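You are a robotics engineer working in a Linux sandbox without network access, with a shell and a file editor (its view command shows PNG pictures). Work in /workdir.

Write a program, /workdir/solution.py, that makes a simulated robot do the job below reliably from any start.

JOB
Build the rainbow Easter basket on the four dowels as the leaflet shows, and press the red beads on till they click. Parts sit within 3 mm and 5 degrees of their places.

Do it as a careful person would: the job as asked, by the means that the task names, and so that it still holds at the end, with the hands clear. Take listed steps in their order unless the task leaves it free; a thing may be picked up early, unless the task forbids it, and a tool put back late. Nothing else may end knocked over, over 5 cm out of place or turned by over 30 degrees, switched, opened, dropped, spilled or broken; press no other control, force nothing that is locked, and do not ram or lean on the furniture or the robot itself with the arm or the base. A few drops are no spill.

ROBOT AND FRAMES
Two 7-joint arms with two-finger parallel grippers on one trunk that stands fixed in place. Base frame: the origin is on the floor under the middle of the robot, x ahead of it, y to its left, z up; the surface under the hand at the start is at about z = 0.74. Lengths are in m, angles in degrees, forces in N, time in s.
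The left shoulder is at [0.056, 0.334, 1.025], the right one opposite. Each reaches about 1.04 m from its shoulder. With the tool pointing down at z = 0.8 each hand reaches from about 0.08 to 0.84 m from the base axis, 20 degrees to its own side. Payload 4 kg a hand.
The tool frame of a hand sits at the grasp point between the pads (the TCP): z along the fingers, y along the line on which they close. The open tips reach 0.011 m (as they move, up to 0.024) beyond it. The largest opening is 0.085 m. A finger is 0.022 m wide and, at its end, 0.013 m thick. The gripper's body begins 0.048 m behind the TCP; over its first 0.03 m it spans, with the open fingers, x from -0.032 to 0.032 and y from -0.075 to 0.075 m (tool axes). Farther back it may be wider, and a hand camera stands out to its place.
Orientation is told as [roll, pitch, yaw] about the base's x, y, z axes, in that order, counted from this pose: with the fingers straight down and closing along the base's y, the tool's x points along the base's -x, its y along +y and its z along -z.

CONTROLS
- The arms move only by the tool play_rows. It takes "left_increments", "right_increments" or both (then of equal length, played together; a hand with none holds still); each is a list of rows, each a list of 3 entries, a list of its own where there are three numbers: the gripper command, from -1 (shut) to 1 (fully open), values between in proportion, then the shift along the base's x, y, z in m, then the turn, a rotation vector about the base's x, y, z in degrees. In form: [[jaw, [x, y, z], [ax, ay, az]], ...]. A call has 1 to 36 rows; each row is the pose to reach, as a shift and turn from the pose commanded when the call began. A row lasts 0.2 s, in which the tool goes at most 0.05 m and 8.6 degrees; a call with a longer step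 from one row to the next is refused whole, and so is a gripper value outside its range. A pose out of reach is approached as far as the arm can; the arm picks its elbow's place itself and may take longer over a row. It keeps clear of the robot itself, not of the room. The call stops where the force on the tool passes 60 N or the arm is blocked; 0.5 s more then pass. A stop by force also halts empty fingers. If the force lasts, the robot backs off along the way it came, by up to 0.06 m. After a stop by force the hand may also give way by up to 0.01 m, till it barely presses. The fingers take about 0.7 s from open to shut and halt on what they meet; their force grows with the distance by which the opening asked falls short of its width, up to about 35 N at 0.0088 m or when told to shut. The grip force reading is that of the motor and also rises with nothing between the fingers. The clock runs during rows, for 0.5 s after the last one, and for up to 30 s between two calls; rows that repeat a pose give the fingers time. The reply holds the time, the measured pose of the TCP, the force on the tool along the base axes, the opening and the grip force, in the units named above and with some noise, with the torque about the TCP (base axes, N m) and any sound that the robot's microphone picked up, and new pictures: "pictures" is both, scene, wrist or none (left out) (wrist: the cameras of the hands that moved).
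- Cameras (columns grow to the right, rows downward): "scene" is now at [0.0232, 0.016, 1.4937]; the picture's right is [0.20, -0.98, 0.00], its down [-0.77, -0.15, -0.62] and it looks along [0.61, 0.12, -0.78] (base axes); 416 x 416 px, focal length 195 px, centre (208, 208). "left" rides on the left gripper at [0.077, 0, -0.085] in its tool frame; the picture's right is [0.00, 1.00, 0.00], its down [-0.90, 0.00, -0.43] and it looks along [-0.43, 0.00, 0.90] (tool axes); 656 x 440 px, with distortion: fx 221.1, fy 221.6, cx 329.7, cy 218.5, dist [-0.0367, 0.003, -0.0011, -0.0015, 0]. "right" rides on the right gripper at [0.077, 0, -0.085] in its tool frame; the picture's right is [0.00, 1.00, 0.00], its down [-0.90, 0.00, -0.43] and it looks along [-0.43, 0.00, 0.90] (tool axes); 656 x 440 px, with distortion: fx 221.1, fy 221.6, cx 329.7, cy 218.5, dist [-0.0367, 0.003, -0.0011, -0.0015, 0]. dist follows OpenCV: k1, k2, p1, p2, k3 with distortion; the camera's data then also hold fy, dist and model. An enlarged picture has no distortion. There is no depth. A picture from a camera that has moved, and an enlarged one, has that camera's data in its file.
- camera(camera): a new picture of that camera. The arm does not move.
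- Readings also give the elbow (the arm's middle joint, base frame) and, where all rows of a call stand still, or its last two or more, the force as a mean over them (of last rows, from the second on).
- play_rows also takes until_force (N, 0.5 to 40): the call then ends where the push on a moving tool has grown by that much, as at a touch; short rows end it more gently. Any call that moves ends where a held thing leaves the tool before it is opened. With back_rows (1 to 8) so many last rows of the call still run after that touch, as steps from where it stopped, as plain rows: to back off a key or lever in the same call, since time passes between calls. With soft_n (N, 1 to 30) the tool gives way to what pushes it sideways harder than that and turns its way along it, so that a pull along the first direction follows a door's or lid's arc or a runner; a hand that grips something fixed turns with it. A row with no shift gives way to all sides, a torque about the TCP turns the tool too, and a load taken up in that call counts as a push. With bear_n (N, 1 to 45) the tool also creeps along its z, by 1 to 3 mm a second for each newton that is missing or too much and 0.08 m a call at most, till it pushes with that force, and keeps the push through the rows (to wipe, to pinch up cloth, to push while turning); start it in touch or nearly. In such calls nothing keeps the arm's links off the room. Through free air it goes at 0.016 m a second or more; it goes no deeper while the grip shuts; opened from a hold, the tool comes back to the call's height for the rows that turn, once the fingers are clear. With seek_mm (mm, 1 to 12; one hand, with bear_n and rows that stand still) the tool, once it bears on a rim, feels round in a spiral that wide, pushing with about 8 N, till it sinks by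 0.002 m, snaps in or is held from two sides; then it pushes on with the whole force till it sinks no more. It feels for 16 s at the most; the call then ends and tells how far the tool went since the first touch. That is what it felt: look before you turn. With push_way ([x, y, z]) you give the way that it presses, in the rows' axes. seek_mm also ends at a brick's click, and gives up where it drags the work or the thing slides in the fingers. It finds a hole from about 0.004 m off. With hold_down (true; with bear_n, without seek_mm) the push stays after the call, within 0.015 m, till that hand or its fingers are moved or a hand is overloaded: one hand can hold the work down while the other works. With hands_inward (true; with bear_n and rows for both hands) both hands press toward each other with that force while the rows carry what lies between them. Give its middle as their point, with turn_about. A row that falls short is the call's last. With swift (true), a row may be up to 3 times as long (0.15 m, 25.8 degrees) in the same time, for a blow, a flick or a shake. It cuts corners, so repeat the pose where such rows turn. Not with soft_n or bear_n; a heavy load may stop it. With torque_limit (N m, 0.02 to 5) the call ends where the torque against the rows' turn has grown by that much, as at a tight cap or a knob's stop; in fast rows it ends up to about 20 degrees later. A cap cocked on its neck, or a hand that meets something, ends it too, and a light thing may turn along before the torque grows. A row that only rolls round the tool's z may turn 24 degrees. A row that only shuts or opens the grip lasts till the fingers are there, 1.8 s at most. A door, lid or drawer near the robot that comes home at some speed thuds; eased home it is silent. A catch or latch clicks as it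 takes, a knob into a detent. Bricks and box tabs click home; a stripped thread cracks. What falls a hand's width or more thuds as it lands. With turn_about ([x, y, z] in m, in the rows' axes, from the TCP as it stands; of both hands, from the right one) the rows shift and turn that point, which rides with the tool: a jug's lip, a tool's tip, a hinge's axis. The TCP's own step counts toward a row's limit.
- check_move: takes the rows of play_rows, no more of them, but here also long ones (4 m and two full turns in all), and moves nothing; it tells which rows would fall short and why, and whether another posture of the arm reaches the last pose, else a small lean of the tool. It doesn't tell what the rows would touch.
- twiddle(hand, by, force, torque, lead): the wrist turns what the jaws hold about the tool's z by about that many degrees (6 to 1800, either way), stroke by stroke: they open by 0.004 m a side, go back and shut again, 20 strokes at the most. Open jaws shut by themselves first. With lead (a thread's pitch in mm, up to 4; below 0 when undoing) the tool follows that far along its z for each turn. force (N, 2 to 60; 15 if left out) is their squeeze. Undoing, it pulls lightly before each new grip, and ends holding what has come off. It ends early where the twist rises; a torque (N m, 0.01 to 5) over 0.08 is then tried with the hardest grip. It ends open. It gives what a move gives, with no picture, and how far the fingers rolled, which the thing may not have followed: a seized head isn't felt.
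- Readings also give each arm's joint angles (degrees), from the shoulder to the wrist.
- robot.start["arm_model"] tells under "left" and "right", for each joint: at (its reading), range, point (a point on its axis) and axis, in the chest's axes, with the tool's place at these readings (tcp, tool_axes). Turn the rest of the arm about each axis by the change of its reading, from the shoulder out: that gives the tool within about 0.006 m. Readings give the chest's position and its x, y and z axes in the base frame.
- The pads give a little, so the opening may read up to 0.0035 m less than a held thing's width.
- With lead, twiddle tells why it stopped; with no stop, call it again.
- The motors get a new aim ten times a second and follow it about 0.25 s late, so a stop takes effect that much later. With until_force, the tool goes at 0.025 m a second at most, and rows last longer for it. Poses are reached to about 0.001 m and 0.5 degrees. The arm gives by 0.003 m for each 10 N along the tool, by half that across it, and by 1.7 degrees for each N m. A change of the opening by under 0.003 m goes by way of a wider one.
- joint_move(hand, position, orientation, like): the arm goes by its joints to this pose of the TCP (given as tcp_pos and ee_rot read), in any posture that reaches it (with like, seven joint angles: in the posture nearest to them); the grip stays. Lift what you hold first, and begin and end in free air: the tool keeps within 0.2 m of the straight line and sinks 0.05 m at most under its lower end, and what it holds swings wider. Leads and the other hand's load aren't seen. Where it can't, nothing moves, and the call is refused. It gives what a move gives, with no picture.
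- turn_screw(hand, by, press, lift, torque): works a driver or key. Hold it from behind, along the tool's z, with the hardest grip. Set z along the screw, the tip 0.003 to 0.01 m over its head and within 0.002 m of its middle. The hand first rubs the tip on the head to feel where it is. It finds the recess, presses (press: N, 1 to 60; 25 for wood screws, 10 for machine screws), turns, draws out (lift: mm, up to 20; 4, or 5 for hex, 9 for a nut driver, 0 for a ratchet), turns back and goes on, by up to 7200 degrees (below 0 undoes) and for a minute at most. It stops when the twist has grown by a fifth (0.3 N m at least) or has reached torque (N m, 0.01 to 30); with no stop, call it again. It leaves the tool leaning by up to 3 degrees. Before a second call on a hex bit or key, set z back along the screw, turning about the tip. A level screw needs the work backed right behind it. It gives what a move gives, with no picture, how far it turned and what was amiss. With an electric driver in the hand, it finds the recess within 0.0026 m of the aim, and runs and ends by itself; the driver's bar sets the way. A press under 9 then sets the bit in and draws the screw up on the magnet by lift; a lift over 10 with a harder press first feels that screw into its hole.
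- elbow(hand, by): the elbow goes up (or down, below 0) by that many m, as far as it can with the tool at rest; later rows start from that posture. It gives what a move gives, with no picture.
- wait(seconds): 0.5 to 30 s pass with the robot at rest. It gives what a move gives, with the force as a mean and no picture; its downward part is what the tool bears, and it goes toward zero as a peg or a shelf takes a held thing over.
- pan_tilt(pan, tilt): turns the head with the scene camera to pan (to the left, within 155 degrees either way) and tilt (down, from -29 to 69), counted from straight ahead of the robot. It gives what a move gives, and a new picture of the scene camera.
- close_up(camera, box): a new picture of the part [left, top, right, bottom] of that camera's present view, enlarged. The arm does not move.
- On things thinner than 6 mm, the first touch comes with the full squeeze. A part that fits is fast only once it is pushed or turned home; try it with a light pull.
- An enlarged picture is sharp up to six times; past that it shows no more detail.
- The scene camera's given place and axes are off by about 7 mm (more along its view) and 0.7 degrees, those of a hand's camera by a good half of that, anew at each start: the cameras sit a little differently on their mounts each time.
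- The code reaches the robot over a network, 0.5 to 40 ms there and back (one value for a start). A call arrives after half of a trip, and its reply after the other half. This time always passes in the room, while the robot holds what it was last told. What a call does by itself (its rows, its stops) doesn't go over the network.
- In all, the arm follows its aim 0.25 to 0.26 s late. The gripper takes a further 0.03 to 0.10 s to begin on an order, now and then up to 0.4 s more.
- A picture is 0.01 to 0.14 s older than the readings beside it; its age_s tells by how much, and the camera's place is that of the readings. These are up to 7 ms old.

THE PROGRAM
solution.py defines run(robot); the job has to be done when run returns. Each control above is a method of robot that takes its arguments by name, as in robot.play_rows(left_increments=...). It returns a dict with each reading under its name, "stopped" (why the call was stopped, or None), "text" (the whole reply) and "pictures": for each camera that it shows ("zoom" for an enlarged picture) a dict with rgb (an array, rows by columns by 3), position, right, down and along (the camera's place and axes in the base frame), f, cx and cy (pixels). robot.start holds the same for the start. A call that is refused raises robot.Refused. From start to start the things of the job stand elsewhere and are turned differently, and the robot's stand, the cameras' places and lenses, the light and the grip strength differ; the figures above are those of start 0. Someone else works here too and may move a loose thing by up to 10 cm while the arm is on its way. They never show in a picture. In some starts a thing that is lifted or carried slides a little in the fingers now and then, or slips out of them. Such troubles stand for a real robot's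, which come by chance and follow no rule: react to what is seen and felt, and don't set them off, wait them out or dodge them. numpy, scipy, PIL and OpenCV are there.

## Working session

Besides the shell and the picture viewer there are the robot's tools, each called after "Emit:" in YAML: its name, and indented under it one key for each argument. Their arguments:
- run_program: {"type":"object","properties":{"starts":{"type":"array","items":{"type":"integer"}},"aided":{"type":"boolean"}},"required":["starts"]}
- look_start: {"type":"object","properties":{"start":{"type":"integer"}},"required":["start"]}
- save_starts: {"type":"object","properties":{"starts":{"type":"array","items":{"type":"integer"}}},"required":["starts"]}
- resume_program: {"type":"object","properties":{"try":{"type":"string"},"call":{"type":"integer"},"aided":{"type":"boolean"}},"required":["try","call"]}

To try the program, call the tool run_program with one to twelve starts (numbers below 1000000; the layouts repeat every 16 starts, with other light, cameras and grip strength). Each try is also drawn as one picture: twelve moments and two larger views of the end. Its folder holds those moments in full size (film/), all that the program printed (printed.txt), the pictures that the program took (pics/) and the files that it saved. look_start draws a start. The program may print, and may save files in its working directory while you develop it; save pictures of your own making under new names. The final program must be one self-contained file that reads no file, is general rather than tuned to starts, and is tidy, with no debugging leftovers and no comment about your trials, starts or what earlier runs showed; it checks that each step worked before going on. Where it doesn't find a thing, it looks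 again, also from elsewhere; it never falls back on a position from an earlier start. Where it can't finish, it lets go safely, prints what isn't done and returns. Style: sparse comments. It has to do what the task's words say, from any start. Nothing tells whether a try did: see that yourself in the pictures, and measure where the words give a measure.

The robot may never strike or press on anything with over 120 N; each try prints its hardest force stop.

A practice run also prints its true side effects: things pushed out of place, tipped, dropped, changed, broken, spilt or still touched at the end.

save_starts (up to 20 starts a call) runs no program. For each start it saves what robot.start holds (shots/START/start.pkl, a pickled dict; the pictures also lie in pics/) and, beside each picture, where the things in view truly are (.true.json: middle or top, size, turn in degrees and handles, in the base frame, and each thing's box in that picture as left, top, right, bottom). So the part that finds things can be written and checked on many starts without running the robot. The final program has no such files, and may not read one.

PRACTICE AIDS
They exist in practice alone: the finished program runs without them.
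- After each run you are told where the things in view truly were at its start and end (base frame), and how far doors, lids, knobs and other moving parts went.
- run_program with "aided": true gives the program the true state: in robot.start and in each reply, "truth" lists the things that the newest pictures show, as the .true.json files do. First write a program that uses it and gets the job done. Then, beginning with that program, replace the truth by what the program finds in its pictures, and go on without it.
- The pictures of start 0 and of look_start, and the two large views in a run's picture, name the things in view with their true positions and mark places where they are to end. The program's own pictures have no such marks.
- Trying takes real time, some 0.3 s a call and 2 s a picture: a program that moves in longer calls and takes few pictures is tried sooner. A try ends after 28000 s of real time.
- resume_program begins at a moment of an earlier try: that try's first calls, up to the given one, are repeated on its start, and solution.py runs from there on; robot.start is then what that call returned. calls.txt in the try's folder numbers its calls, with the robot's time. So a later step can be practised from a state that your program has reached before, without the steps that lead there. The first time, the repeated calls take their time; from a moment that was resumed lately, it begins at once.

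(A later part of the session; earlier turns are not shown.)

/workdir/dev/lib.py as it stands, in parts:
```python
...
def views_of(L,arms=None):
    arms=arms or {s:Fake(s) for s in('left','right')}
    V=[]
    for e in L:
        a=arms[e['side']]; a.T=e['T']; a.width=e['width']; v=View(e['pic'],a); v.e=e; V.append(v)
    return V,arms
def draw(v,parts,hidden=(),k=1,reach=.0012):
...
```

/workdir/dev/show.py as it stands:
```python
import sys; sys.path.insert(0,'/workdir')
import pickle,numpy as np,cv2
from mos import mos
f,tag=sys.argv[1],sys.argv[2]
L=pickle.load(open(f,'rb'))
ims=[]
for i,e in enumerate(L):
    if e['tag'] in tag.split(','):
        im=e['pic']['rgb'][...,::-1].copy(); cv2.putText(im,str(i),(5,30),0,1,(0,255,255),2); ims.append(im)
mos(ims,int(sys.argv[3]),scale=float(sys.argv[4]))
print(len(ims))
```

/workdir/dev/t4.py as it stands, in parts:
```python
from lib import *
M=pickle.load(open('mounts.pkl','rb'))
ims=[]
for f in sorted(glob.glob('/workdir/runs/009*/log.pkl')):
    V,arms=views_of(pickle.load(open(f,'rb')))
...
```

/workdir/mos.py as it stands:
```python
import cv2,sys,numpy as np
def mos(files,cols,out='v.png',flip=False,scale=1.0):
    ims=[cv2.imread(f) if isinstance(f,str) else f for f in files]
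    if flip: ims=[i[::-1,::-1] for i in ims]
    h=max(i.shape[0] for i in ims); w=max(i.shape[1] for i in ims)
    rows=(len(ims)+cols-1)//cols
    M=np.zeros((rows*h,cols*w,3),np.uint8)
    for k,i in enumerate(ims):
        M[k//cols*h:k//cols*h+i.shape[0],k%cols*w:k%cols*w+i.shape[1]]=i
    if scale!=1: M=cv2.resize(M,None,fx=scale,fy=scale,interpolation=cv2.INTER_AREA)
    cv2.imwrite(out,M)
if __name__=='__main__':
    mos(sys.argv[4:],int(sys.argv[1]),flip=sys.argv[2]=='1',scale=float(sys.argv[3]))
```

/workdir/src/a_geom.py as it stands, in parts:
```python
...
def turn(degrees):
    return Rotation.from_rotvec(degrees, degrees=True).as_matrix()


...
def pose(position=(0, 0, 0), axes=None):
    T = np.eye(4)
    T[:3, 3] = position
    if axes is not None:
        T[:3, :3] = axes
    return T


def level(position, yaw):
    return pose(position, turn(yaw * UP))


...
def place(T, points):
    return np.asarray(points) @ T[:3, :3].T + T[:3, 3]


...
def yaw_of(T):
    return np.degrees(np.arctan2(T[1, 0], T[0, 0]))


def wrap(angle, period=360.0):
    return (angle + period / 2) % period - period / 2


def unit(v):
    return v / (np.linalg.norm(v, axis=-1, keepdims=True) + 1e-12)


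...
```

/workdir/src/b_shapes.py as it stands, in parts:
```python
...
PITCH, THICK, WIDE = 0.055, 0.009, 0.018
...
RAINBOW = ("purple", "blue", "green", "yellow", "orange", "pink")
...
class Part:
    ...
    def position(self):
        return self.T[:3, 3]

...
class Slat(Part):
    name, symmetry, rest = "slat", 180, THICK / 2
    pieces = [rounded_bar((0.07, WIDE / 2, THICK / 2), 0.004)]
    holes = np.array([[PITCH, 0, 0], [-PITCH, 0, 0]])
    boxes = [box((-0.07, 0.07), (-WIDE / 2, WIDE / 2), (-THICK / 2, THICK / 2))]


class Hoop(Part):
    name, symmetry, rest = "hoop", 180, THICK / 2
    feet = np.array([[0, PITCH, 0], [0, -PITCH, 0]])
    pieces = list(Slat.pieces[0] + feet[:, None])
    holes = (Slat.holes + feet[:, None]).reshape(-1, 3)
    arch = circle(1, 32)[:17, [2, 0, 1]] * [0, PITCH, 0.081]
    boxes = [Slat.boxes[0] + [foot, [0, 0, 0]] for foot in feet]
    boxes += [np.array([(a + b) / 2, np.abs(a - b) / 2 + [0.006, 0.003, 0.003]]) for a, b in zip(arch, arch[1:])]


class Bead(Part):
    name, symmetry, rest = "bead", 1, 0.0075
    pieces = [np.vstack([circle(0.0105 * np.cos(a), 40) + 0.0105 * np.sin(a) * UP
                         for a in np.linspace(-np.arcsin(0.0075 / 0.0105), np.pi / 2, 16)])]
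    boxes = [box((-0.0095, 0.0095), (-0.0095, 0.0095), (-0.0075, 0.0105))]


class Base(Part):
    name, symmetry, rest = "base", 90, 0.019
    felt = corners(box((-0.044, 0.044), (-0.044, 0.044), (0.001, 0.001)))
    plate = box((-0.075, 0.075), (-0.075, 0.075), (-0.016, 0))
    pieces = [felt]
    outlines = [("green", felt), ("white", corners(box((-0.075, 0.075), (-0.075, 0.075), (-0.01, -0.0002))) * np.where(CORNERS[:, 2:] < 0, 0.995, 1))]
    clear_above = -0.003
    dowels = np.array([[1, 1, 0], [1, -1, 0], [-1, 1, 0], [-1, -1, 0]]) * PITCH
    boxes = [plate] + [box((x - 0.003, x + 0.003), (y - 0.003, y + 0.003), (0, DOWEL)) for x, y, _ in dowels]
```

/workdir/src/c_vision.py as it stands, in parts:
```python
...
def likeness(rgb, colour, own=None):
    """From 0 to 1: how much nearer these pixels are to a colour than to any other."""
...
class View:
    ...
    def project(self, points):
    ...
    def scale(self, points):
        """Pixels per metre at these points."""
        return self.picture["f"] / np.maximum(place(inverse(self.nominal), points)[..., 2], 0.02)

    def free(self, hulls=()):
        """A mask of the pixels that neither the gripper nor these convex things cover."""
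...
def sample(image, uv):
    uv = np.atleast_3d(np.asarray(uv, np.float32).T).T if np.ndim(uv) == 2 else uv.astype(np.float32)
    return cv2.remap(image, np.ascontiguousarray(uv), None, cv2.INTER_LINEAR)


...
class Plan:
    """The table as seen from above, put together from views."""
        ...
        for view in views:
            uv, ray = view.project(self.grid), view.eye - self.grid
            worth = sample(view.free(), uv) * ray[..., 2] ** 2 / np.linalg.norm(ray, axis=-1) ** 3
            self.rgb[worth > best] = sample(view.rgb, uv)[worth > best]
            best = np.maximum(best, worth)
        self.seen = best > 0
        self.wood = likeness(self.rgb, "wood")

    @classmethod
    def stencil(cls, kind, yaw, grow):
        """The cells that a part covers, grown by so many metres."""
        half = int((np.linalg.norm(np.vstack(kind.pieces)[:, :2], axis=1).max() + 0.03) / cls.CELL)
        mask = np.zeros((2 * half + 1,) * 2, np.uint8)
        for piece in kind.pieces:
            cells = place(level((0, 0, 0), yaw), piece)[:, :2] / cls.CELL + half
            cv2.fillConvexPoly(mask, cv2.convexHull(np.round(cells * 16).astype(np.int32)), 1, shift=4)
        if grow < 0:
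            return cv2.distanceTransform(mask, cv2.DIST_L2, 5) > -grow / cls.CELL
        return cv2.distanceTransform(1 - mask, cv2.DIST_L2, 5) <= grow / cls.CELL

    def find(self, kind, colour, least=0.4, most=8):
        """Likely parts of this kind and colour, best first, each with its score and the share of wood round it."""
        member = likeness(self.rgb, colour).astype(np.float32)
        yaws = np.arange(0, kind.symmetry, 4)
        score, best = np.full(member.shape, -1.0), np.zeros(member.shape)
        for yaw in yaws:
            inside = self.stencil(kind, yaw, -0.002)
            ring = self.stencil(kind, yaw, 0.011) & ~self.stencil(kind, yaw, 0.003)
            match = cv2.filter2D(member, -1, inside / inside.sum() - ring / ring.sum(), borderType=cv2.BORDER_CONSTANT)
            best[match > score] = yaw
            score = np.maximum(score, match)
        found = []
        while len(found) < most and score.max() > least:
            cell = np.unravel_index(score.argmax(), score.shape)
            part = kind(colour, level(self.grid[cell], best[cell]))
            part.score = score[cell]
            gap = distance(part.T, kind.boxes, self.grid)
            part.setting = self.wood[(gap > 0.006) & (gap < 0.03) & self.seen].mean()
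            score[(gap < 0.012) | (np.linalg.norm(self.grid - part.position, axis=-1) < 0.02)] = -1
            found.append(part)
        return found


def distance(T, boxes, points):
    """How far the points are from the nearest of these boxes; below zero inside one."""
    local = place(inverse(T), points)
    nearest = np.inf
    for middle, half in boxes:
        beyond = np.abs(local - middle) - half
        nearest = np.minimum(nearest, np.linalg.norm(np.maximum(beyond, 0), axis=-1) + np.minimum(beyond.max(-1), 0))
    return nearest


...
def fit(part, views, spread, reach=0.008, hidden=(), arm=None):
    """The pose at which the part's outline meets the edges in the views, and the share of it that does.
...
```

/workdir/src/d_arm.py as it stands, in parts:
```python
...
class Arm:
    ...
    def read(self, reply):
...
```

View /workdir/v.png

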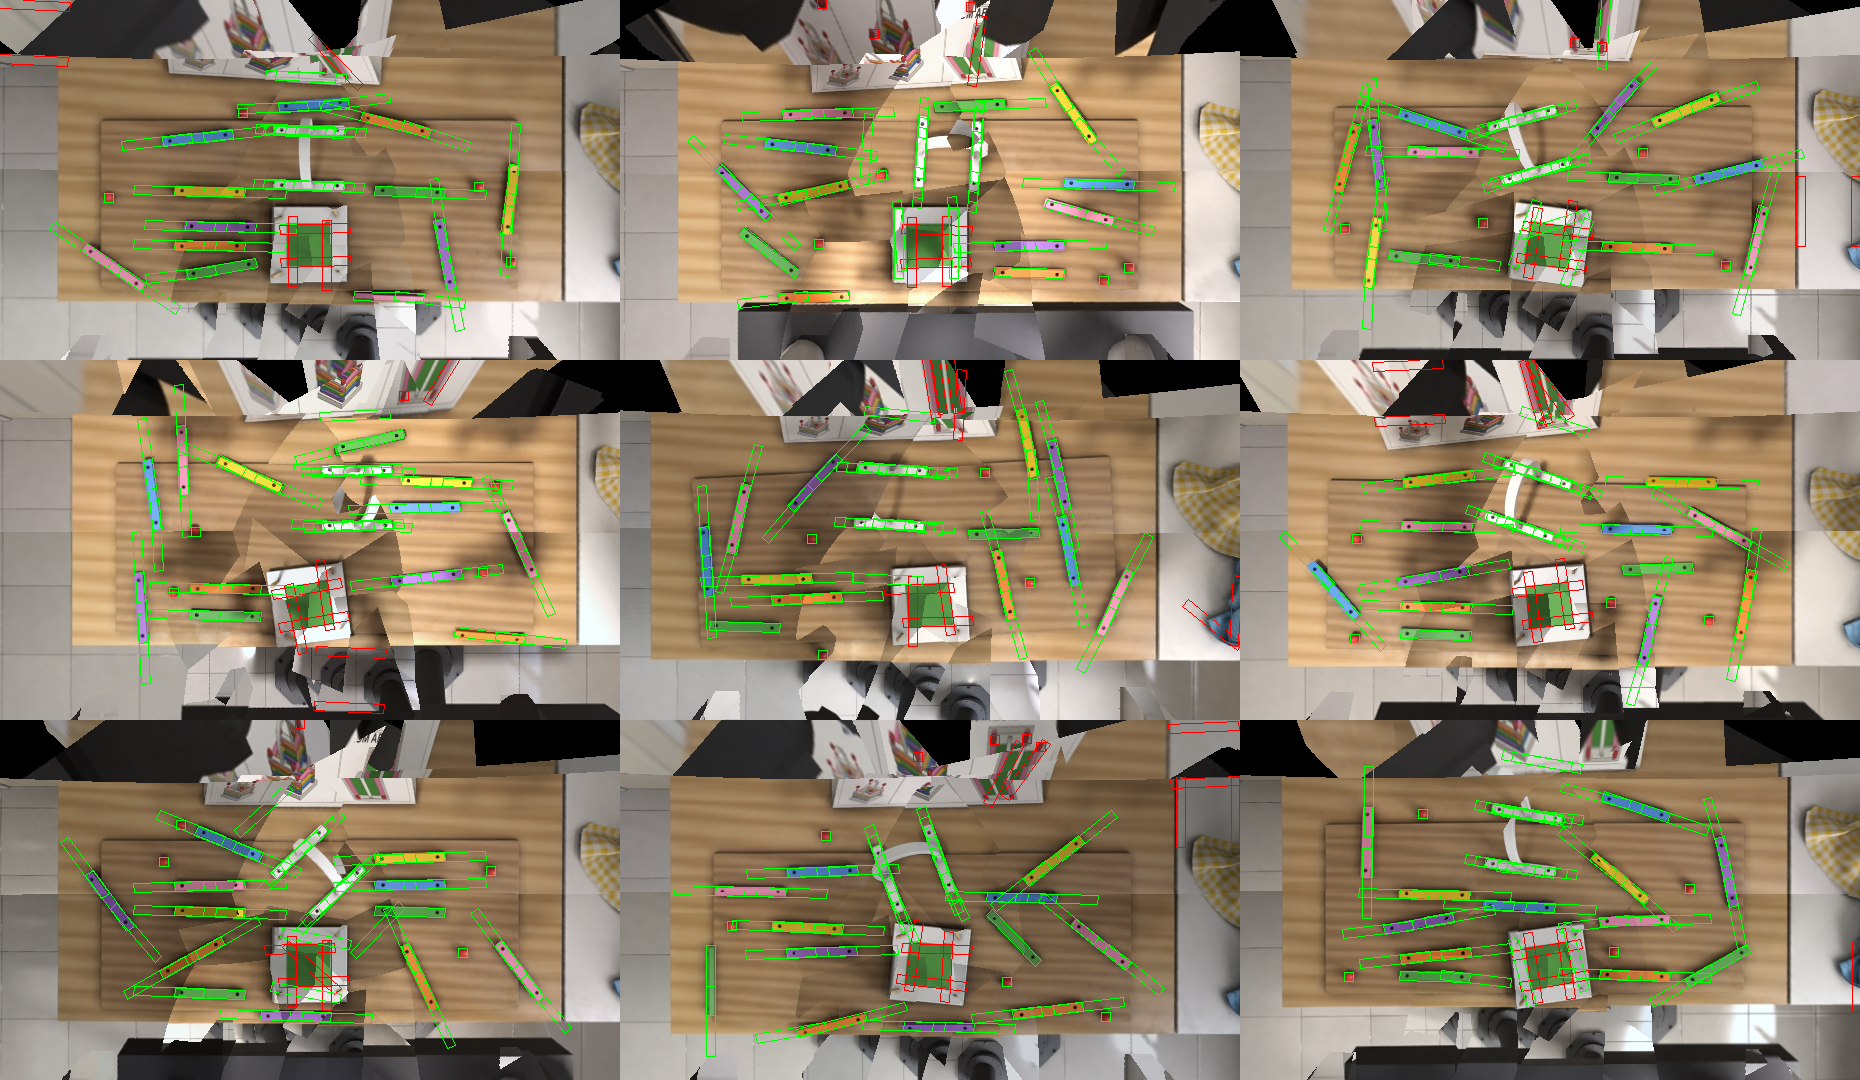

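```bash
cd /workdir && python - <<'E'
s=open('src/c_vision.py').read()
a=s.index('    def find(self'); b=s.index('def distance')
s=s[:a]+'''    def find(self, kind, colour, least=0.55):
        """Likely parts of this kind and colour, best first, each with its score and the share of wood round it."""
        member = likeness(self.rgb, colour).astype(np.float32)
        score, best = np.full(member.shape, -1, np.float32), np.zeros(member.shape)
        for yaw in range(0, kind.symmetry, 4):
            inside = self.stencil(kind, yaw, -0.002)
            ring = self.stencil(kind, yaw, 0.011) & ~self.stencil(kind, yaw, 0.003)
            weights = (inside / inside.sum() - ring / ring.sum()).astype(np.float32)
            match = cv2.filter2D(member, -1, weights, borderType=cv2.BORDER_CONSTANT)
            best[match > score] = yaw
            score = np.maximum(score, match)
        found = []
        while len(found) < 8 and score.max() > least:
            cell = np.unravel_index(score.argmax(), score.shape)
            part = kind(colour, level(self.grid[cell], best[cell]))
            near = tuple(slice(max(i - 60, 0), i + 60) for i in cell)
            gap = distance(part.T, kind.boxes[:2], self.grid[near])
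            part.score = score[cell]
            part.setting = np.mean(self.wood[near][(gap > 0.006) & (gap < 0.03)])
            score[near][gap < (0.06 if kind is Hoop else 0.009)] = -1
            found.append(part)
        return found


'''+s[b:]
s=s.replace('''    @classmethod
    def stencil(cls, kind, yaw, grow):''','''    @classmethod
    def stencil(cls, kind, yaw, grow):''').replace("+ 0.03) / cls.CELL","+ 0.014) / cls.CELL")
s+='''

def measure(part, views):
    """Fits a loose part, however it lies, and tells how well it fits."""
    fits = []
    for roll in (0, 35, -35, 80, -80) if part.name == "slat" else (0,):
        guess = type(part)(part.colour, part.T @ pose(axes=turn([roll, 0, 0])))
        fits.append(fit(guess, views, part.spread))
        if fits[-1][1] > 0.85:
            break
    T, quality = max(fits, key=lambda f: f[1])
    return (T if T[2, 2] >= 0 or part.name != "slat" else T @ pose(axes=turn([180, 0, 0]))), quality
'''
open('src/c_vision.py','w').write(s)
s=open('src/b_shapes.py').read()
s=s.replace('''"slat", 180, THICK / 2
''','''"slat", 180, THICK / 2
    spread = np.array([8, 8, 6, 25, 6, 6.0])
''').replace('''"hoop", 180, THICK / 2
''','''"hoop", 180, THICK / 2
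    spread = np.array([8, 8, 6, 5, 5, 6.0])
''').replace('''"bead", 1, 0.0075
''','''"bead", 1, 0.0075
    spread = np.array([8, 8, 8, 0.1, 0.1, 0.1])
''').replace('''"base", 90, 0.019
''','''"base", 90, 0.019
    spread = np.array([8, 8, 0.4, 0.15, 0.15, 5])
''')
open('src/b_shapes.py','w').write(s)
E
cd dev; cat > t5.py <<'E'
from lib import *
M=pickle.load(open('mounts.pkl','rb'))
ims=[];R=[]
for f in sorted(glob.glob('/workdir/runs/009*/log.pkl')):
    V,arms=views_of(pickle.load(open(f,'rb')))
    for a in arms.values(): a.mount,B=M[f,a.side]
    W=[v for v in V if v.e['tag']=='look']
    for vs in zip(W[::2],W[1::2]):
        t=vs[0].e['thing']; t0=time.time()
        kind=Slat if 'slat' in t['name'] else Hoop if 'hoop' in t['name'] else Bead
        P=Plan(vs,t['centre'],(.1,.1))
        F=[p for c in (RAINBOW if kind is Slat else ['white'] if kind is Hoop else ['red']) for p in P.find(kind,c)]
        if not F: print('none',t); continue
        p=min(F,key=lambda p:np.linalg.norm(p.position[:2]-t['centre'][:2]))
        t0=time.time(); p.T,q=measure(p,vs); R.append((f,p,vs,q))
        c=p.position+(p.T[:3,2]*.04 if kind is Hoop else [0,0,.0015] if kind is Bead else 0)
        print(f[-12:-8],p.name,'%-6s'%p.colour,'sc %.2f q %.2f'%(p.score,q),np.round((c-t['centre'])*1e3,1),'z %.1f'%(p.position[2]*1e3),'yaw %.1f'%wrap(yaw_of(p.T)-t['yaw'],180),'roll %.1f pitch %.1f'%(np.degrees(np.arcsin(p.T[2,1])),np.degrees(np.arcsin(p.T[2,0]))),t['tilt'],'%.1fs'%(time.time()-t0))
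R.sort(key=lambda r:r[3])
mos([draw(v,[r[1]]) for r in R[:6] for v in r[2]],3,'/workdir/v.png')
E
python t5.py
```

```text
rt17 slat blue   sc 0.97 q 0.88 [ 0.3 -0.4  0.7] z 744.7 yaw 0.0 roll -0.9 pitch -0.2 0 0.4s
rt17 slat pink   sc 0.71 q 0.91 [-0.3  0.6  0.8] z 749.8 yaw 0.0 roll 89.2 pitch -0.8 90 1.1s
rt17 hoop white  sc 0.92 q 0.80 [-0.   0.  -1.7] z 750.3 yaw -0.1 roll -0.1 pitch 0.2 0 0.6s
rt17 bead red    sc 1.00 q 0.98 [ 0.8 -0.   0.5] z 748.0 yaw 16.0 roll 0.0 pitch -0.0 0 0.1s
rt17 slat orange sc 0.98 q 0.93 [ 0.  -0.2  0.4] z 752.4 yaw -0.1 roll -0.9 pitch -0.1 0 0.3s
rt17 slat pink   sc 0.99 q 0.92 [-0.2 -0.1  0.3] z 752.3 yaw 0.0 roll 3.5 pitch -0.0 0 0.3s
rt17 bead red    sc 0.99 q 0.99 [ 0.1  0.2 -0.5] z 755.0 yaw -89.0 roll 0.0 pitch 0.0 0 0.1s
rt17 slat green  sc 0.98 q 0.96 [ 0.1 -0.7  0.9] z 752.9 yaw 0.0 roll 1.0 pitch 0.5 0 0.3s
rt17 slat yellow sc 0.98 q 0.95 [-0.4 -0.   1.2] z 753.2 yaw -0.3 roll -0.2 pitch -0.5 0 0.3s
rt17 slat orange sc 0.97 q 0.94 [ 0.  -0.5  0.6] z 752.6 yaw -0.0 roll -1.1 pitch 0.2 0 0.3s
rt18 slat pink   sc 0.98 q 0.85 [ 0.5  0.5 -0.4] z 743.6 yaw 0.5 roll -2.9 pitch 0.3 0 0.3s
rt18 hoop white  sc 0.92 q 0.86 [-0.1  0.3 -2.1] z 749.9 yaw 0.1 roll -0.0 pitch 0.1 0 0.5s
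rt18 slat orange sc 0.90 q 0.85 [ 0.3  0.1 -0.2] z 751.8 yaw 0.0 roll 0.2 pitch 0.3 0 1.1s
rt18 bead red    sc 0.99 q 0.98 [ 0.3  0.2 -0.5] z 755.0 yaw 49.0 roll -0.0 pitch 0.0 0 0.1s
rt18 bead red    sc 1.00 q 0.81 [-0.2  0.4 -0.8] z 754.7 yaw 9.0 roll -0.0 pitch 0.0 0 0.2s
rt18 slat green  sc 0.97 q 0.96 [0.3 0.1 0. ] z 744.0 yaw -0.2 roll 1.8 pitch -0.0 0 0.3s
rt18 slat yellow sc 0.97 q 0.96 [0.6 0.2 0.1] z 751.1 yaw 0.0 roll 2.8 pitch -4.7 6 0.3s
rt18 slat orange sc 0.87 q 0.78 [ 1.   0.8 -0.4] z 743.6 yaw -0.3 roll -0.4 pitch -1.2 0 1.7s
rt18 slat blue   sc 0.99 q 0.96 [0.2 0.1 0.5] z 752.5 yaw -0.1 roll 1.9 pitch 0.1 0 0.3s
rt18 slat pink   sc 0.86 q 0.94 [0.1 0.2 0.5] z 752.5 yaw 0.2 roll 1.8 pitch 0.1 0 0.3s
rt20 hoop white  sc 0.92 q 0.79 [ 0.1  0.6 -2.2] z 749.8 yaw 0.1 roll 0.2 pitch -0.1 0 0.6s
rt20 slat pink   sc 0.98 q 0.90 [0.  0.6 0.6] z 752.6 yaw -0.0 roll -1.4 pitch -0.3 0 0.3s
rt20 bead red    sc 1.00 q 1.00 [-0.   0.4 -0.6] z 754.9 yaw 25.0 roll 0.0 pitch -0.0 0 0.1s
rt20 bead red    sc 1.00 q 0.99 [-0.1  0.5 -0.5] z 755.0 yaw -0.0 roll -0.0 pitch -0.0 0 0.1s
rt20 slat pink   sc 0.98 q 0.89 [-0.3 -0.3 -1. ] z 750.0 yaw 0.3 roll -8.5 pitch 3.9 14 0.3s
rt20 slat green  sc 0.98 q 0.96 [ 0.3 -0.  -0.2] z 751.8 yaw 0.0 roll 1.5 pitch 0.0 0 0.3s
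rt20 slat yellow sc 0.98 q 0.95 [0.2 0.7 0.1] z 752.1 yaw -0.4 roll -0.7 pitch -0.1 0 0.3s
rt20 slat orange sc 0.98 q 0.90 [ 0.3 -0.   0.4] z 752.4 yaw -0.6 roll 0.5 pitch 0.2 0 0.3s
rt22 slat green  sc 0.98 q 0.86 [0.2 0.4 0.7] z 744.7 yaw -0.6 roll 6.1 pitch 0.1 0 0.3s
rt22 slat pink   sc 0.95 q 0.92 [ 0.7  0.9 -0. ] z 752.0 yaw 0.3 roll 3.0 pitch -6.0 6 0.3s
rt22 hoop white  sc 0.71 q 0.28 [  4.5 -43.   -0.8] z 751.2 yaw -0.1 roll -0.8 pitch 0.2 0 0.6s
rt22 slat green  sc 0.98 q 0.92 [-53.5   0.7   0.4] z 752.4 yaw -2.1 roll -1.9 pitch -0.1 0 0.3s
rt22 bead red    sc 1.00 q 0.99 [0.5 0.6 0.1] z 755.6 yaw 41.0 roll -0.0 pitch -0.0 0 0.1s
rt22 bead red    sc 1.00 q 0.98 [0.4 0.8 1.1] z 756.6 yaw -40.0 roll -0.0 pitch 0.0 0 0.1s
rt22 slat orange sc 0.58 q 0.89 [ 0.6 -0.1 -0.1] z 749.9 yaw 0.1 roll -22.1 pitch 1.9 22 0.3s
rt22 slat blue   sc 0.97 q 0.82 [0.2 0.  2. ] z 754.0 yaw 0.1 roll 4.3 pitch 0.3 0 1.5s
rt22 slat yellow sc 0.86 q 0.91 [0.7 0.3 1. ] z 753.0 yaw -0.3 roll 2.6 pitch 0.3 0 0.3s
rt22 slat pink   sc 0.95 q 0.91 [0.6 0.7 0.9] z 752.9 yaw -0.0 roll 2.9 pitch 0.2 0 0.3s
rt24 hoop white  sc 0.91 q 0.78 [ 0.2 -0.1 -1.7] z 750.3 yaw 0.0 roll -0.3 pitch 0.1 0 0.6s
rt24 bead red    sc 0.96 q 0.99 [-0.2 -0.3 -0.6] z 746.9 yaw -21.0 roll 0.0 pitch -0.0 0 0.1s
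rt24 slat orange sc 0.97 q 0.93 [-0.3 -0.2  0.5] z 752.5 yaw 0.1 roll -0.4 pitch 0.0 0 0.3s
rt24 slat pink   sc 0.98 q 0.93 [ 0.4 -0.   1.1] z 753.1 yaw -0.5 roll 0.3 pitch -0.5 0 0.3s
rt24 bead red    sc 0.98 q 0.99 [ 0.6 -0.5  0.7] z 756.2 yaw -64.0 roll 0.0 pitch 0.0 0 0.1s
rt24 slat yellow sc 0.98 q 0.96 [-0.6 -0.4  0.6] z 750.6 yaw -0.4 roll 1.2 pitch -4.1 4 0.3s
rt24 slat green  sc 0.98 q 0.94 [-0.4 -0.9  1.2] z 753.2 yaw 0.2 roll 3.2 pitch 0.3 0 0.3s
rt24 slat orange sc 0.98 q 0.92 [-0.9 -0.1  1.2] z 753.2 yaw 0.0 roll 2.3 pitch 0.3 0 0.3s
rt24 slat pink   sc 0.98 q 0.96 [-0.4 -0.4  0.8] z 752.8 yaw -0.1 roll -0.3 pitch -0.1 0 0.3s
rt26 slat yellow sc 0.99 q 0.96 [ 0.2  1.  -0.3] z 750.7 yaw 0.4 roll 15.1 pitch 3.1 20 0.3s
rt26 hoop white  sc 0.91 q 0.80 [-0.8  0.4 -2.5] z 749.5 yaw 0.4 roll -0.4 pitch -0.1 0 0.6s
rt26 slat pink   sc 0.98 q 0.93 [-0.9  0.2  0.3] z 752.3 yaw 0.1 roll 3.0 pitch 0.1 0 0.4s
rt26 bead red    sc 1.00 q 1.00 [ 0.3  1.  -0.7] z 754.8 yaw -0.0 roll 0.0 pitch -0.0 0 0.1s
rt26 bead red    sc 1.00 q 0.98 [0.3 0.7 0.1] z 755.6 yaw -23.0 roll 0.0 pitch -0.0 0 0.1s
rt26 slat yellow sc 1.00 q 0.92 [-0.6 -0.1 -0.4] z 748.6 yaw 0.1 roll 37.5 pitch 0.4 36 0.7s
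rt26 slat green  sc 0.98 q 0.92 [-0.3  0.3  0.6] z 752.6 yaw 0.4 roll 3.1 pitch 0.6 0 0.3s
rt26 slat orange sc 0.95 q 0.93 [-0.1  1.1  0.1] z 752.1 yaw 0.1 roll -0.3 pitch -0.1 0 0.3s
rt26 slat pink   sc 0.98 q 0.95 [-0.4  0.1  0.2] z 752.2 yaw -0.4 roll 1.1 pitch 0.3 0 0.3s
rt27 hoop white  sc 0.91 q 0.87 [ 0.  -0.5 -1.6] z 750.4 yaw -0.7 roll 0.1 pitch 0.2 0 0.6s
rt27 bead red    sc 0.98 q 0.94 [ 0.3 -1.1 -0.3] z 747.2 yaw 89.0 roll -0.0 pitch -0.0 0 0.2s
rt27 slat orange sc 0.98 q 0.84 [ 0.3 -1.  -0.4] z 751.6 yaw 0.2 roll -0.0 pitch 0.1 0 1.7s
rt27 slat pink   sc 0.97 q 0.87 [ 0.1 -0.7  0.9] z 752.9 yaw -0.2 roll -1.9 pitch 0.1 0 0.4s
rt27 bead red    sc 0.99 q 0.94 [ 0.7 -0.6  1.2] z 756.7 yaw 37.0 roll 0.0 pitch 0.0 0 0.2s
rt27 slat purple sc 0.94 q 0.91 [ 0.3 -0.7  1.3] z 745.3 yaw -0.1 roll 2.0 pitch 0.9 0 0.3s
rt27 slat green  sc 0.98 q 0.96 [ 0.2 -0.7 -0.1] z 751.9 yaw 0.0 roll 1.5 pitch 0.0 0 0.3s
rt27 slat yellow sc 0.99 q 0.92 [ 0.5 -0.6  0.2] z 752.2 yaw 0.0 roll 0.4 pitch -0.1 0 0.4s
rt27 slat pink   sc 0.97 q 0.94 [-0.1 -0.9  0.4] z 752.4 yaw -0.1 roll 2.4 pitch 0.4 0 0.3s
rt28 slat purple sc 0.98 q 0.93 [ 0.   0.  -0.2] z 748.8 yaw -0.0 roll -36.8 pitch 0.1 36 1.1s
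rt28 slat green  sc 0.99 q 0.96 [-0.  -0.  -0.3] z 748.7 yaw -0.0 roll -39.7 pitch 0.2 39 1.0s
rt28 slat orange sc 0.98 q 0.92 [ 0.3  0.2 -0.6] z 751.4 yaw -0.3 roll -12.9 pitch -4.4 16 0.3s
rt28 hoop white  sc 0.92 q 0.78 [ 0.9  0.8 -2.3] z 749.7 yaw -0.1 roll -0.3 pitch 0.1 0 0.6s
rt28 bead red    sc 1.00 q 0.93 [0.2 0.6 2.1] z 749.6 yaw -72.0 roll 0.0 pitch 0.0 0 0.2s
rt28 slat yellow sc 0.99 q 0.95 [-0.   0.9  0.2] z 752.2 yaw -0.2 roll -0.3 pitch -0.1 0 0.3s
rt28 slat pink   sc 0.98 q 0.94 [0.3 0.3 0.6] z 752.6 yaw 0.1 roll 1.2 pitch 0.2 0 0.3s
rt28 bead red    sc 0.98 q 0.99 [0.3 0.7 0.2] z 755.7 yaw -31.0 roll 0.0 pitch -0.0 0 0.1s
rt28 slat yellow sc 0.98 q 0.93 [0.4 0.7 0.8] z 752.8 yaw 0.2 roll -1.0 pitch -0.2 0 0.3s
rt28 slat orange sc 0.98 q 0.95 [0.6 0.5 0.8] z 752.8 yaw -0.3 roll 1.8 pitch 0.2 0 0.3s
rt28 slat pink   sc 0.98 q 0.94 [0.4 0.5 0.8] z 752.8 yaw 0.2 roll 3.2 pitch 0.3 0 0.3s
rt29 hoop white  sc 0.92 q 0.78 [-1.4 -0.8 -1.1] z 748.0 yaw 0.5 roll 3.4 pitch 0.2 4 0.6s
rt29 bead red    sc 0.99 q 0.97 [-0.8 -1.4  0.7] z 748.2 yaw 76.0 roll -0.0 pitch -0.0 0 0.2s
rt29 slat orange sc 0.99 q 0.84 [-0.6 -0.7  2. ] z 754.0 yaw 0.5 roll -1.1 pitch 0.4 0 1.6s
rt29 slat pink   sc 0.97 q 0.77 [-0.4 -0.2  2. ] z 754.0 yaw 1.0 roll 0.3 pitch -0.1 0 1.7s
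rt29 bead red    sc 0.99 q 0.95 [0.7 0.7 0.8] z 756.3 yaw -68.0 roll -0.0 pitch -0.0 0 0.1s
rt29 slat blue   sc 0.98 q 0.90 [-1.3 -0.2 -0.4] z 743.6 yaw 0.2 roll 1.2 pitch 0.4 0 0.4s
rt29 slat green  sc 0.98 q 0.95 [-0.6  0.6  0.7] z 752.7 yaw -0.0 roll -0.7 pitch -0.4 0 0.3s
rt29 slat yellow sc 0.97 q 0.93 [-1.   0.3  0.9] z 752.9 yaw -0.3 roll 2.6 pitch 0.6 0 0.3s
rt29 slat pink   sc 0.99 q 0.95 [-0.2  0.4  0.5] z 752.5 yaw 0.1 roll 0.1 pitch 0.3 0 0.3s
```

```bash
cd /workdir; ls runs/009_start22; tail -30 runs/009_start22/printed.txt; python dev/show.py runs/009_start22/log.pkl cal,survey,look 6 0.48; python - <<'E'
import pickle
L=pickle.load(open('/workdir/runs/009_start22/log.pkl','rb'))
import collections
last={}
for i,e in enumerate(L):
    if 'thing' in e: print(i,e['thing']['name'],e['thing']['centre'],e['thing']['yaw'],e['T'][:3,3].round(3))
    print('     ',i,[(t['name'][-4:],t['centre'],t['yaw']) for t in e['truth'] if 'hoop' in t['name']])
E
```

```text
calls.txt
film
film.png
log.pkl
pics
printed.txt
solution.py
left 72.95310282707214
FAIL right [0.316 0.296 0.898] [0.3292 0.2695 0.8983] [ 92.3  59.5  49.6  52.2 -22.7  75.6 -44.4] , tilt: [17.0, 56.7]
right 49.345471143722534
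34
      0 [('hoop', [0.625, 0.175, 0.792], -90.0)]
      1 [('hoop', [0.625, 0.175, 0.792], -90.0)]
      2 [('hoop', [0.625, 0.175, 0.792], -90.0)]
      3 [('hoop', [0.625, 0.175, 0.792], -90.0)]
      4 [('hoop', [0.625, 0.175, 0.792], -90.0)]
      5 [('hoop', [0.625, 0.175, 0.792], -90.0)]
      6 [('hoop', [0.625, 0.175, 0.792], -90.0)]
7 basket slat [0.744, 0.086, 0.744] -78.0 [0.781 0.157 0.872]
      7 [('hoop', [0.625, 0.175, 0.792], -90.0)]
8 basket slat [0.744, 0.086, 0.744] -78.0 [0.713 0.132 0.866]
      8 [('hoop', [0.63, 0.111, 0.792], -90.0)]
9 basket slat [0.707, 0.46, 0.752] -178.0 [0.656 0.528 0.877]
      9 [('hoop', [0.63, 0.111, 0.792], -90.0)]
10 basket slat [0.707, 0.46, 0.752] -178.0 [0.657 0.438 0.877]
      10 [('hoop', [0.63, 0.111, 0.792], -90.0)]
11 basket hoop [0.625, 0.175, 0.792] -90.0 [0.694 0.225 0.964]
      11 [('hoop', [0.63, 0.111, 0.792], -90.0)]
12 basket hoop [0.625, 0.175, 0.792] -90.0 [0.607 0.225 0.963]
      12 [('hoop', [0.63, 0.111, 0.792], -90.0)]
13 basket slat [0.449, 0.375, 0.752] -90.0 [0.38  0.325 0.876]
      13 [('hoop', [0.63, 0.111, 0.792], -90.0)]
14 basket slat [0.449, 0.375, 0.752] -90.0 [0.469 0.324 0.875]
      14 [('hoop', [0.63, 0.111, 0.792], -90.0)]
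15 wooden bead [0.564, 0.435, 0.757] -41.0 [0.573 0.521 0.881]
      15 [('hoop', [0.63, 0.111, 0.792], -90.0)]
16 wooden bead [0.564, 0.435, 0.757] -41.0 [0.514 0.453 0.882]
      16 [('hoop', [0.63, 0.111, 0.792], -90.0)]
17 wooden bead [0.441, 0.478, 0.757] -140.0 [0.356 0.5   0.882]
      17 [('hoop', [0.63, 0.111, 0.792], -90.0)]
18 wooden bead [0.441, 0.478, 0.757] -140.0 [0.416 0.431 0.882]
      18 [('hoop', [0.63, 0.111, 0.792], -90.0)]
      19 [('hoop', [0.63, 0.111, 0.792], -90.0)]
      20 [('hoop', [0.63, 0.111, 0.792], -90.0)]
      21 [('hoop', [0.63, 0.111, 0.792], -90.0)]
      22 [('hoop', [0.63, 0.111, 0.792], -90.0)]
      23 [('hoop', [0.63, 0.111, 0.792], -90.0)]
      24 [('hoop', [0.63, 0.111, 0.792], -90.0)]
      25 [('hoop', [0.63, 0.111, 0.792], -90.0)]
26 basket slat [0.353, -0.154, 0.75] 85.0 [ 0.279 -0.197  0.876]
      26 [('hoop', [0.63, 0.111, 0.792], -90.0)]
27 basket slat [0.353, -0.154, 0.75] 85.0 [ 0.37  -0.205  0.875]
      27 [('hoop', [0.63, 0.111, 0.792], -90.0)]
28 basket slat [0.611, -0.025, 0.752] -90.0 [ 0.542 -0.076  0.878]
      28 [('hoop', [0.63, 0.111, 0.792], -90.0)]
29 basket slat [0.611, -0.025, 0.752] -90.0 [ 0.631 -0.075  0.877]
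      29 [('hoop', [0.63, 0.111, 0.792], -90.0)]
30 basket slat [0.662, -0.048, 0.752] -92.0 [ 0.591 -0.096  0.877]
      30 [('hoop', [0.63, 0.111, 0.792], -90.0)]
31 basket slat [0.662, -0.048, 0.752] -92.0 [ 0.679 -0.098  0.876]
      31 [('hoop', [0.63, 0.111, 0.792], -90.0)]
32 basket slat [0.536, -0.213, 0.752] -156.0 [ 0.459 -0.17   0.876]
      32 [('hoop', [0.63, 0.111, 0.792], -90.0)]
33 basket slat [0.536, -0.213, 0.752] -156.0 [ 0.496 -0.251  0.879]
      33 [('hoop', [0.63, 0.111, 0.792], -90.0)]
```

View /workdir/v.png

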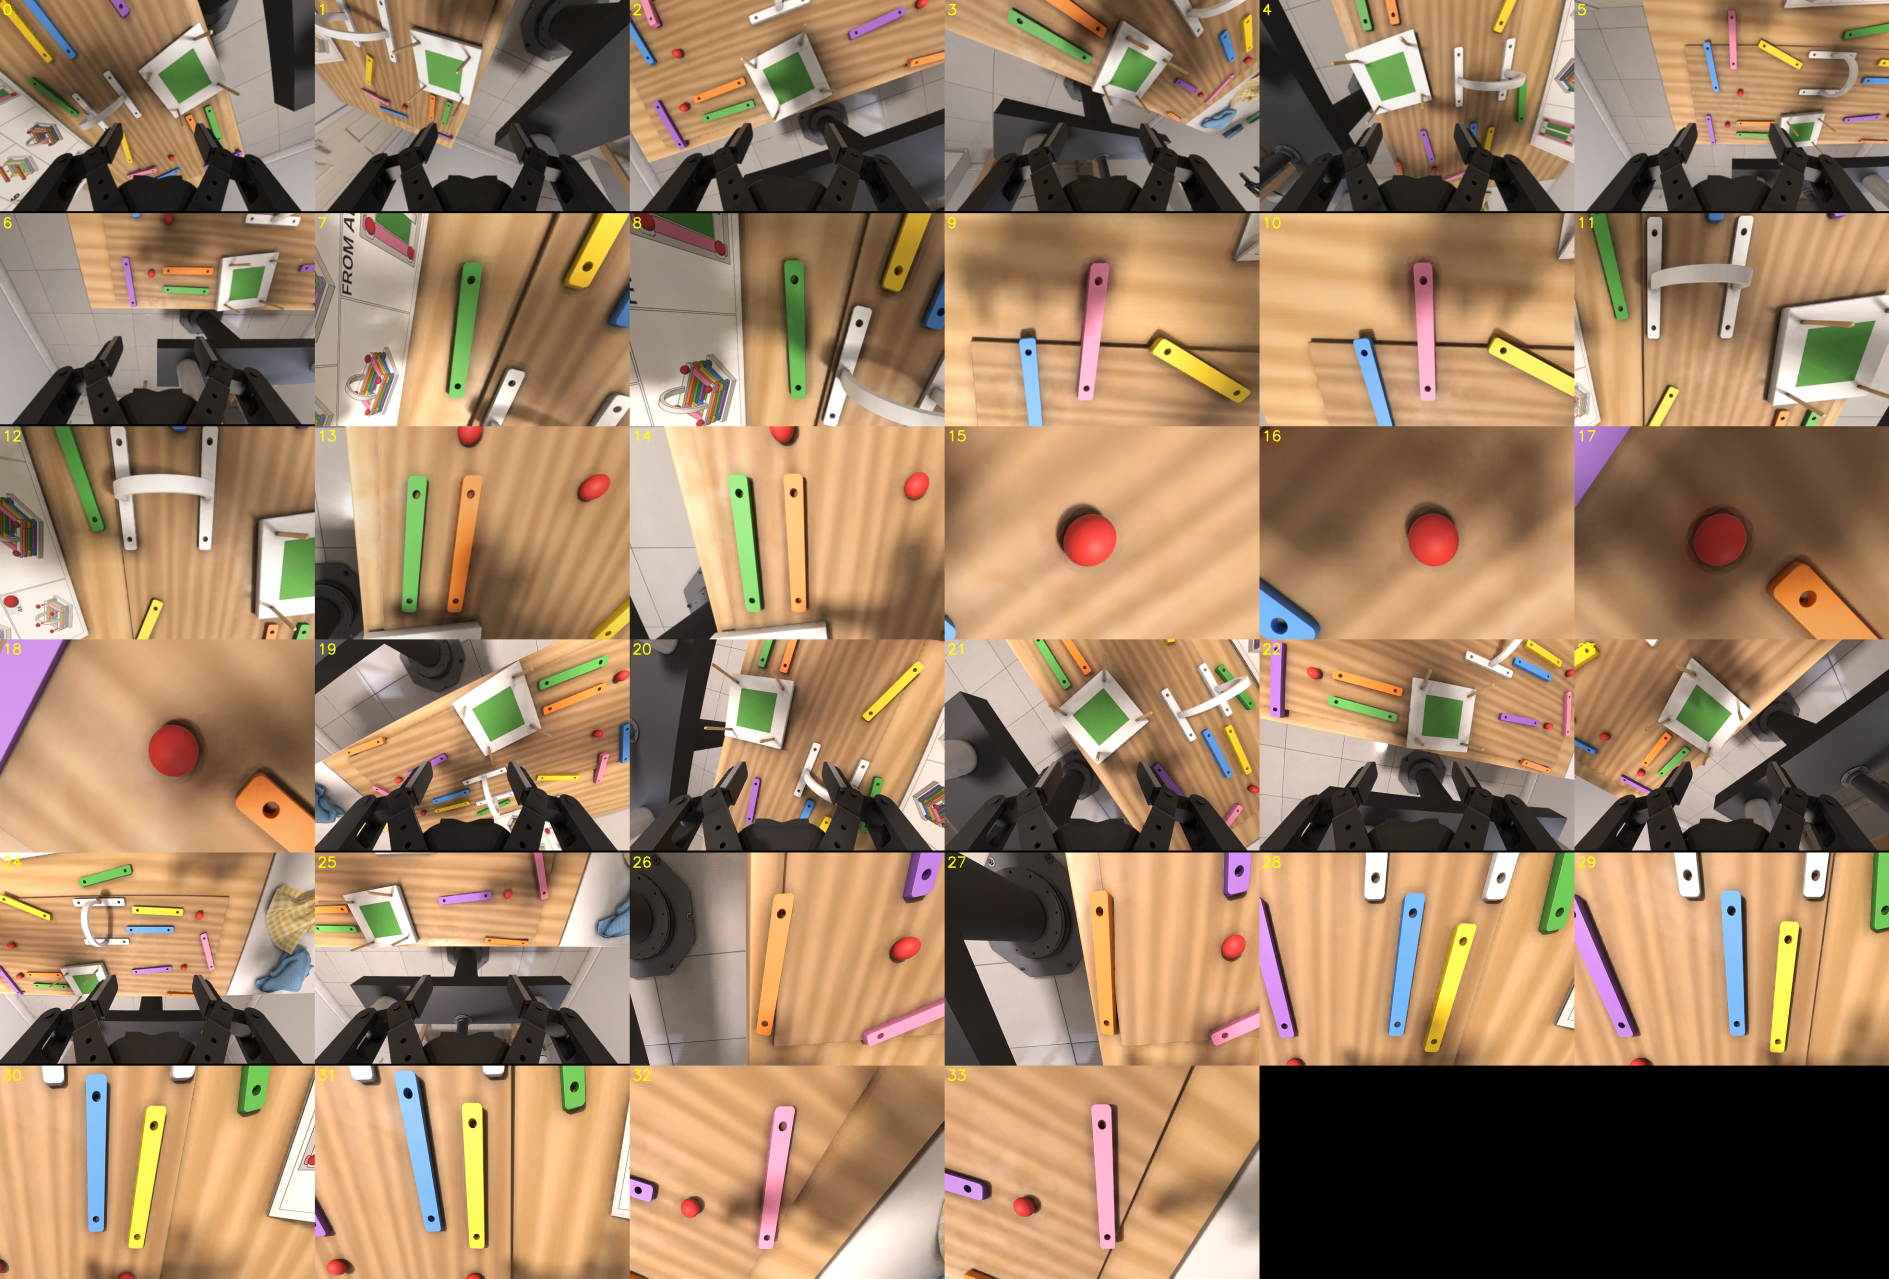

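```bash
cd /workdir/dev; cat > t6.py <<'E'
from lib import *
M=pickle.load(open('mounts.pkl','rb'))
D={c:[] for c in RAINBOW+('wood','red','white')}
for f in sorted(glob.glob('/workdir/runs/009*/log.pkl')):
    V,arms=views_of(pickle.load(open(f,'rb')))
    for a in arms.values(): a.mount,B=M[f,a.side]
    P=Plan([v for v in V if v.e['tag']!='look'],B[:3,3]+[.13,0,0],(.36,.62))
    for c in RAINBOW:
        for p in [p for p in P.find(Slat,c) if p.setting>.4][:2]:
            for v in V:
                fr=v.free(); raw=v.picture['rgb'].astype(np.float32)
                if v.scale(p.position)<700: continue
                for x in(-.035,0,.035):
                    uv=v.project(place(p.T,[[x,0,.002],[x,.024,-.004],[x,-.024,-.004]]))
                    if sample(fr,uv)[0].min()>0 and unit(v.eye-p.position)[2]>.6:
                        s=sample(raw,uv)[0]; D[c].append(np.r_[s[0],(s[1]+s[2])/2,int(f[-10:-8])])
pickle.dump(D,open('cols.pkl','wb'))
for c in RAINBOW:
    a=np.array(D[c]); print(c,len(a))
    k=a[:,3:6].sum(1)
    for lo,hi in((0,250),(250,320),(320,400),(400,470),(470,530),(530,580),(580,800)):
        m=(k>lo)&(k<=hi)
        if m.sum()>2: print('   ',m.sum(),np.median(a[m,:3],0).round(),np.median(a[m,3:6],0).round(),np.percentile(a[m,0],90))
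E
python t6.py
```

```text
purple 289
    60 [121.  81. 148.] [92. 72. 52.] 140.03145
    78 [126.  84. 152.] [122.  92.  70.] 138.83456
    70 [150. 105. 182.] [150. 121.  90.] 164.32968
    49 [175. 121. 208.] [181. 143. 107.] 189.1379
    11 [199. 145. 242.] [213. 170. 124.] 223.39453
    16 [215. 147. 245.] [233. 185. 136.] 222.23535
    5 [184. 126. 197.] [248. 242. 224.] 188.48398
blue 282
    57 [ 65. 105. 154.] [100.  76.  53.] 73.217186
    101 [ 74. 120. 173.] [119.  92.  65.] 82.640625
    79 [ 86. 141. 199.] [147. 116.  83.] 96.35625
    15 [106. 169. 236.] [186. 145. 104.] 123.63633
    21 [127. 191. 255.] [213. 166. 124.] 146.78027
    8 [133. 199. 254.] [230. 181. 133.] 146.61044
green 337
    38 [ 64. 118.  56.] [105.  79.  51.] 77.37266
    93 [ 73. 132.  62.] [124.  95.  66.] 80.14668
    123 [ 90. 158.  76.] [152. 119.  85.] 99.797264
    51 [109. 183.  93.] [184. 145. 103.] 122.28125
    20 [120. 201.  98.] [212. 168. 117.] 133.775
    9 [132. 223. 109.] [234. 184. 134.] 157.16444
    3 [125. 204.  99.] [240. 198. 152.] 128.97969
yellow 317
    36 [164. 135.  32.] [94. 73. 49.] 182.73047
    139 [199. 162.  39.] [126.  95.  66.] 225.62032
    82 [221. 182.  47.] [152. 117.  81.] 247.54219
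    39 [255. 229.  72.] [192. 148. 102.] 255.0
    20 [255. 245.  86.] [209. 162. 113.] 255.0
orange 370
    61 [191. 103.  38.] [99. 74. 50.] 205.97852
    102 [200. 113.  48.] [127.  97.  69.] 218.21855
    125 [227. 133.  62.] [154. 119.  86.] 242.16093
    52 [248. 152.  76.] [178. 142. 106.] 254.85791
    24 [255. 175.  87.] [215. 164. 117.] 255.0
    5 [255. 196. 120.] [236. 183. 135.] 254.98593
pink 244
    16 [174. 105. 125.] [99. 72. 52.] 194.78125
    73 [191. 116. 139.] [126.  96.  68.] 220.44687
    91 [225. 141. 164.] [155. 120.  86.] 239.0
    35 [250. 165. 195.] [177. 144. 110.] 255.0
    20 [254. 184. 209.] [206. 163. 125.] 255.0
    7 [254. 195. 223.] [228. 188. 145.] 255.0
```

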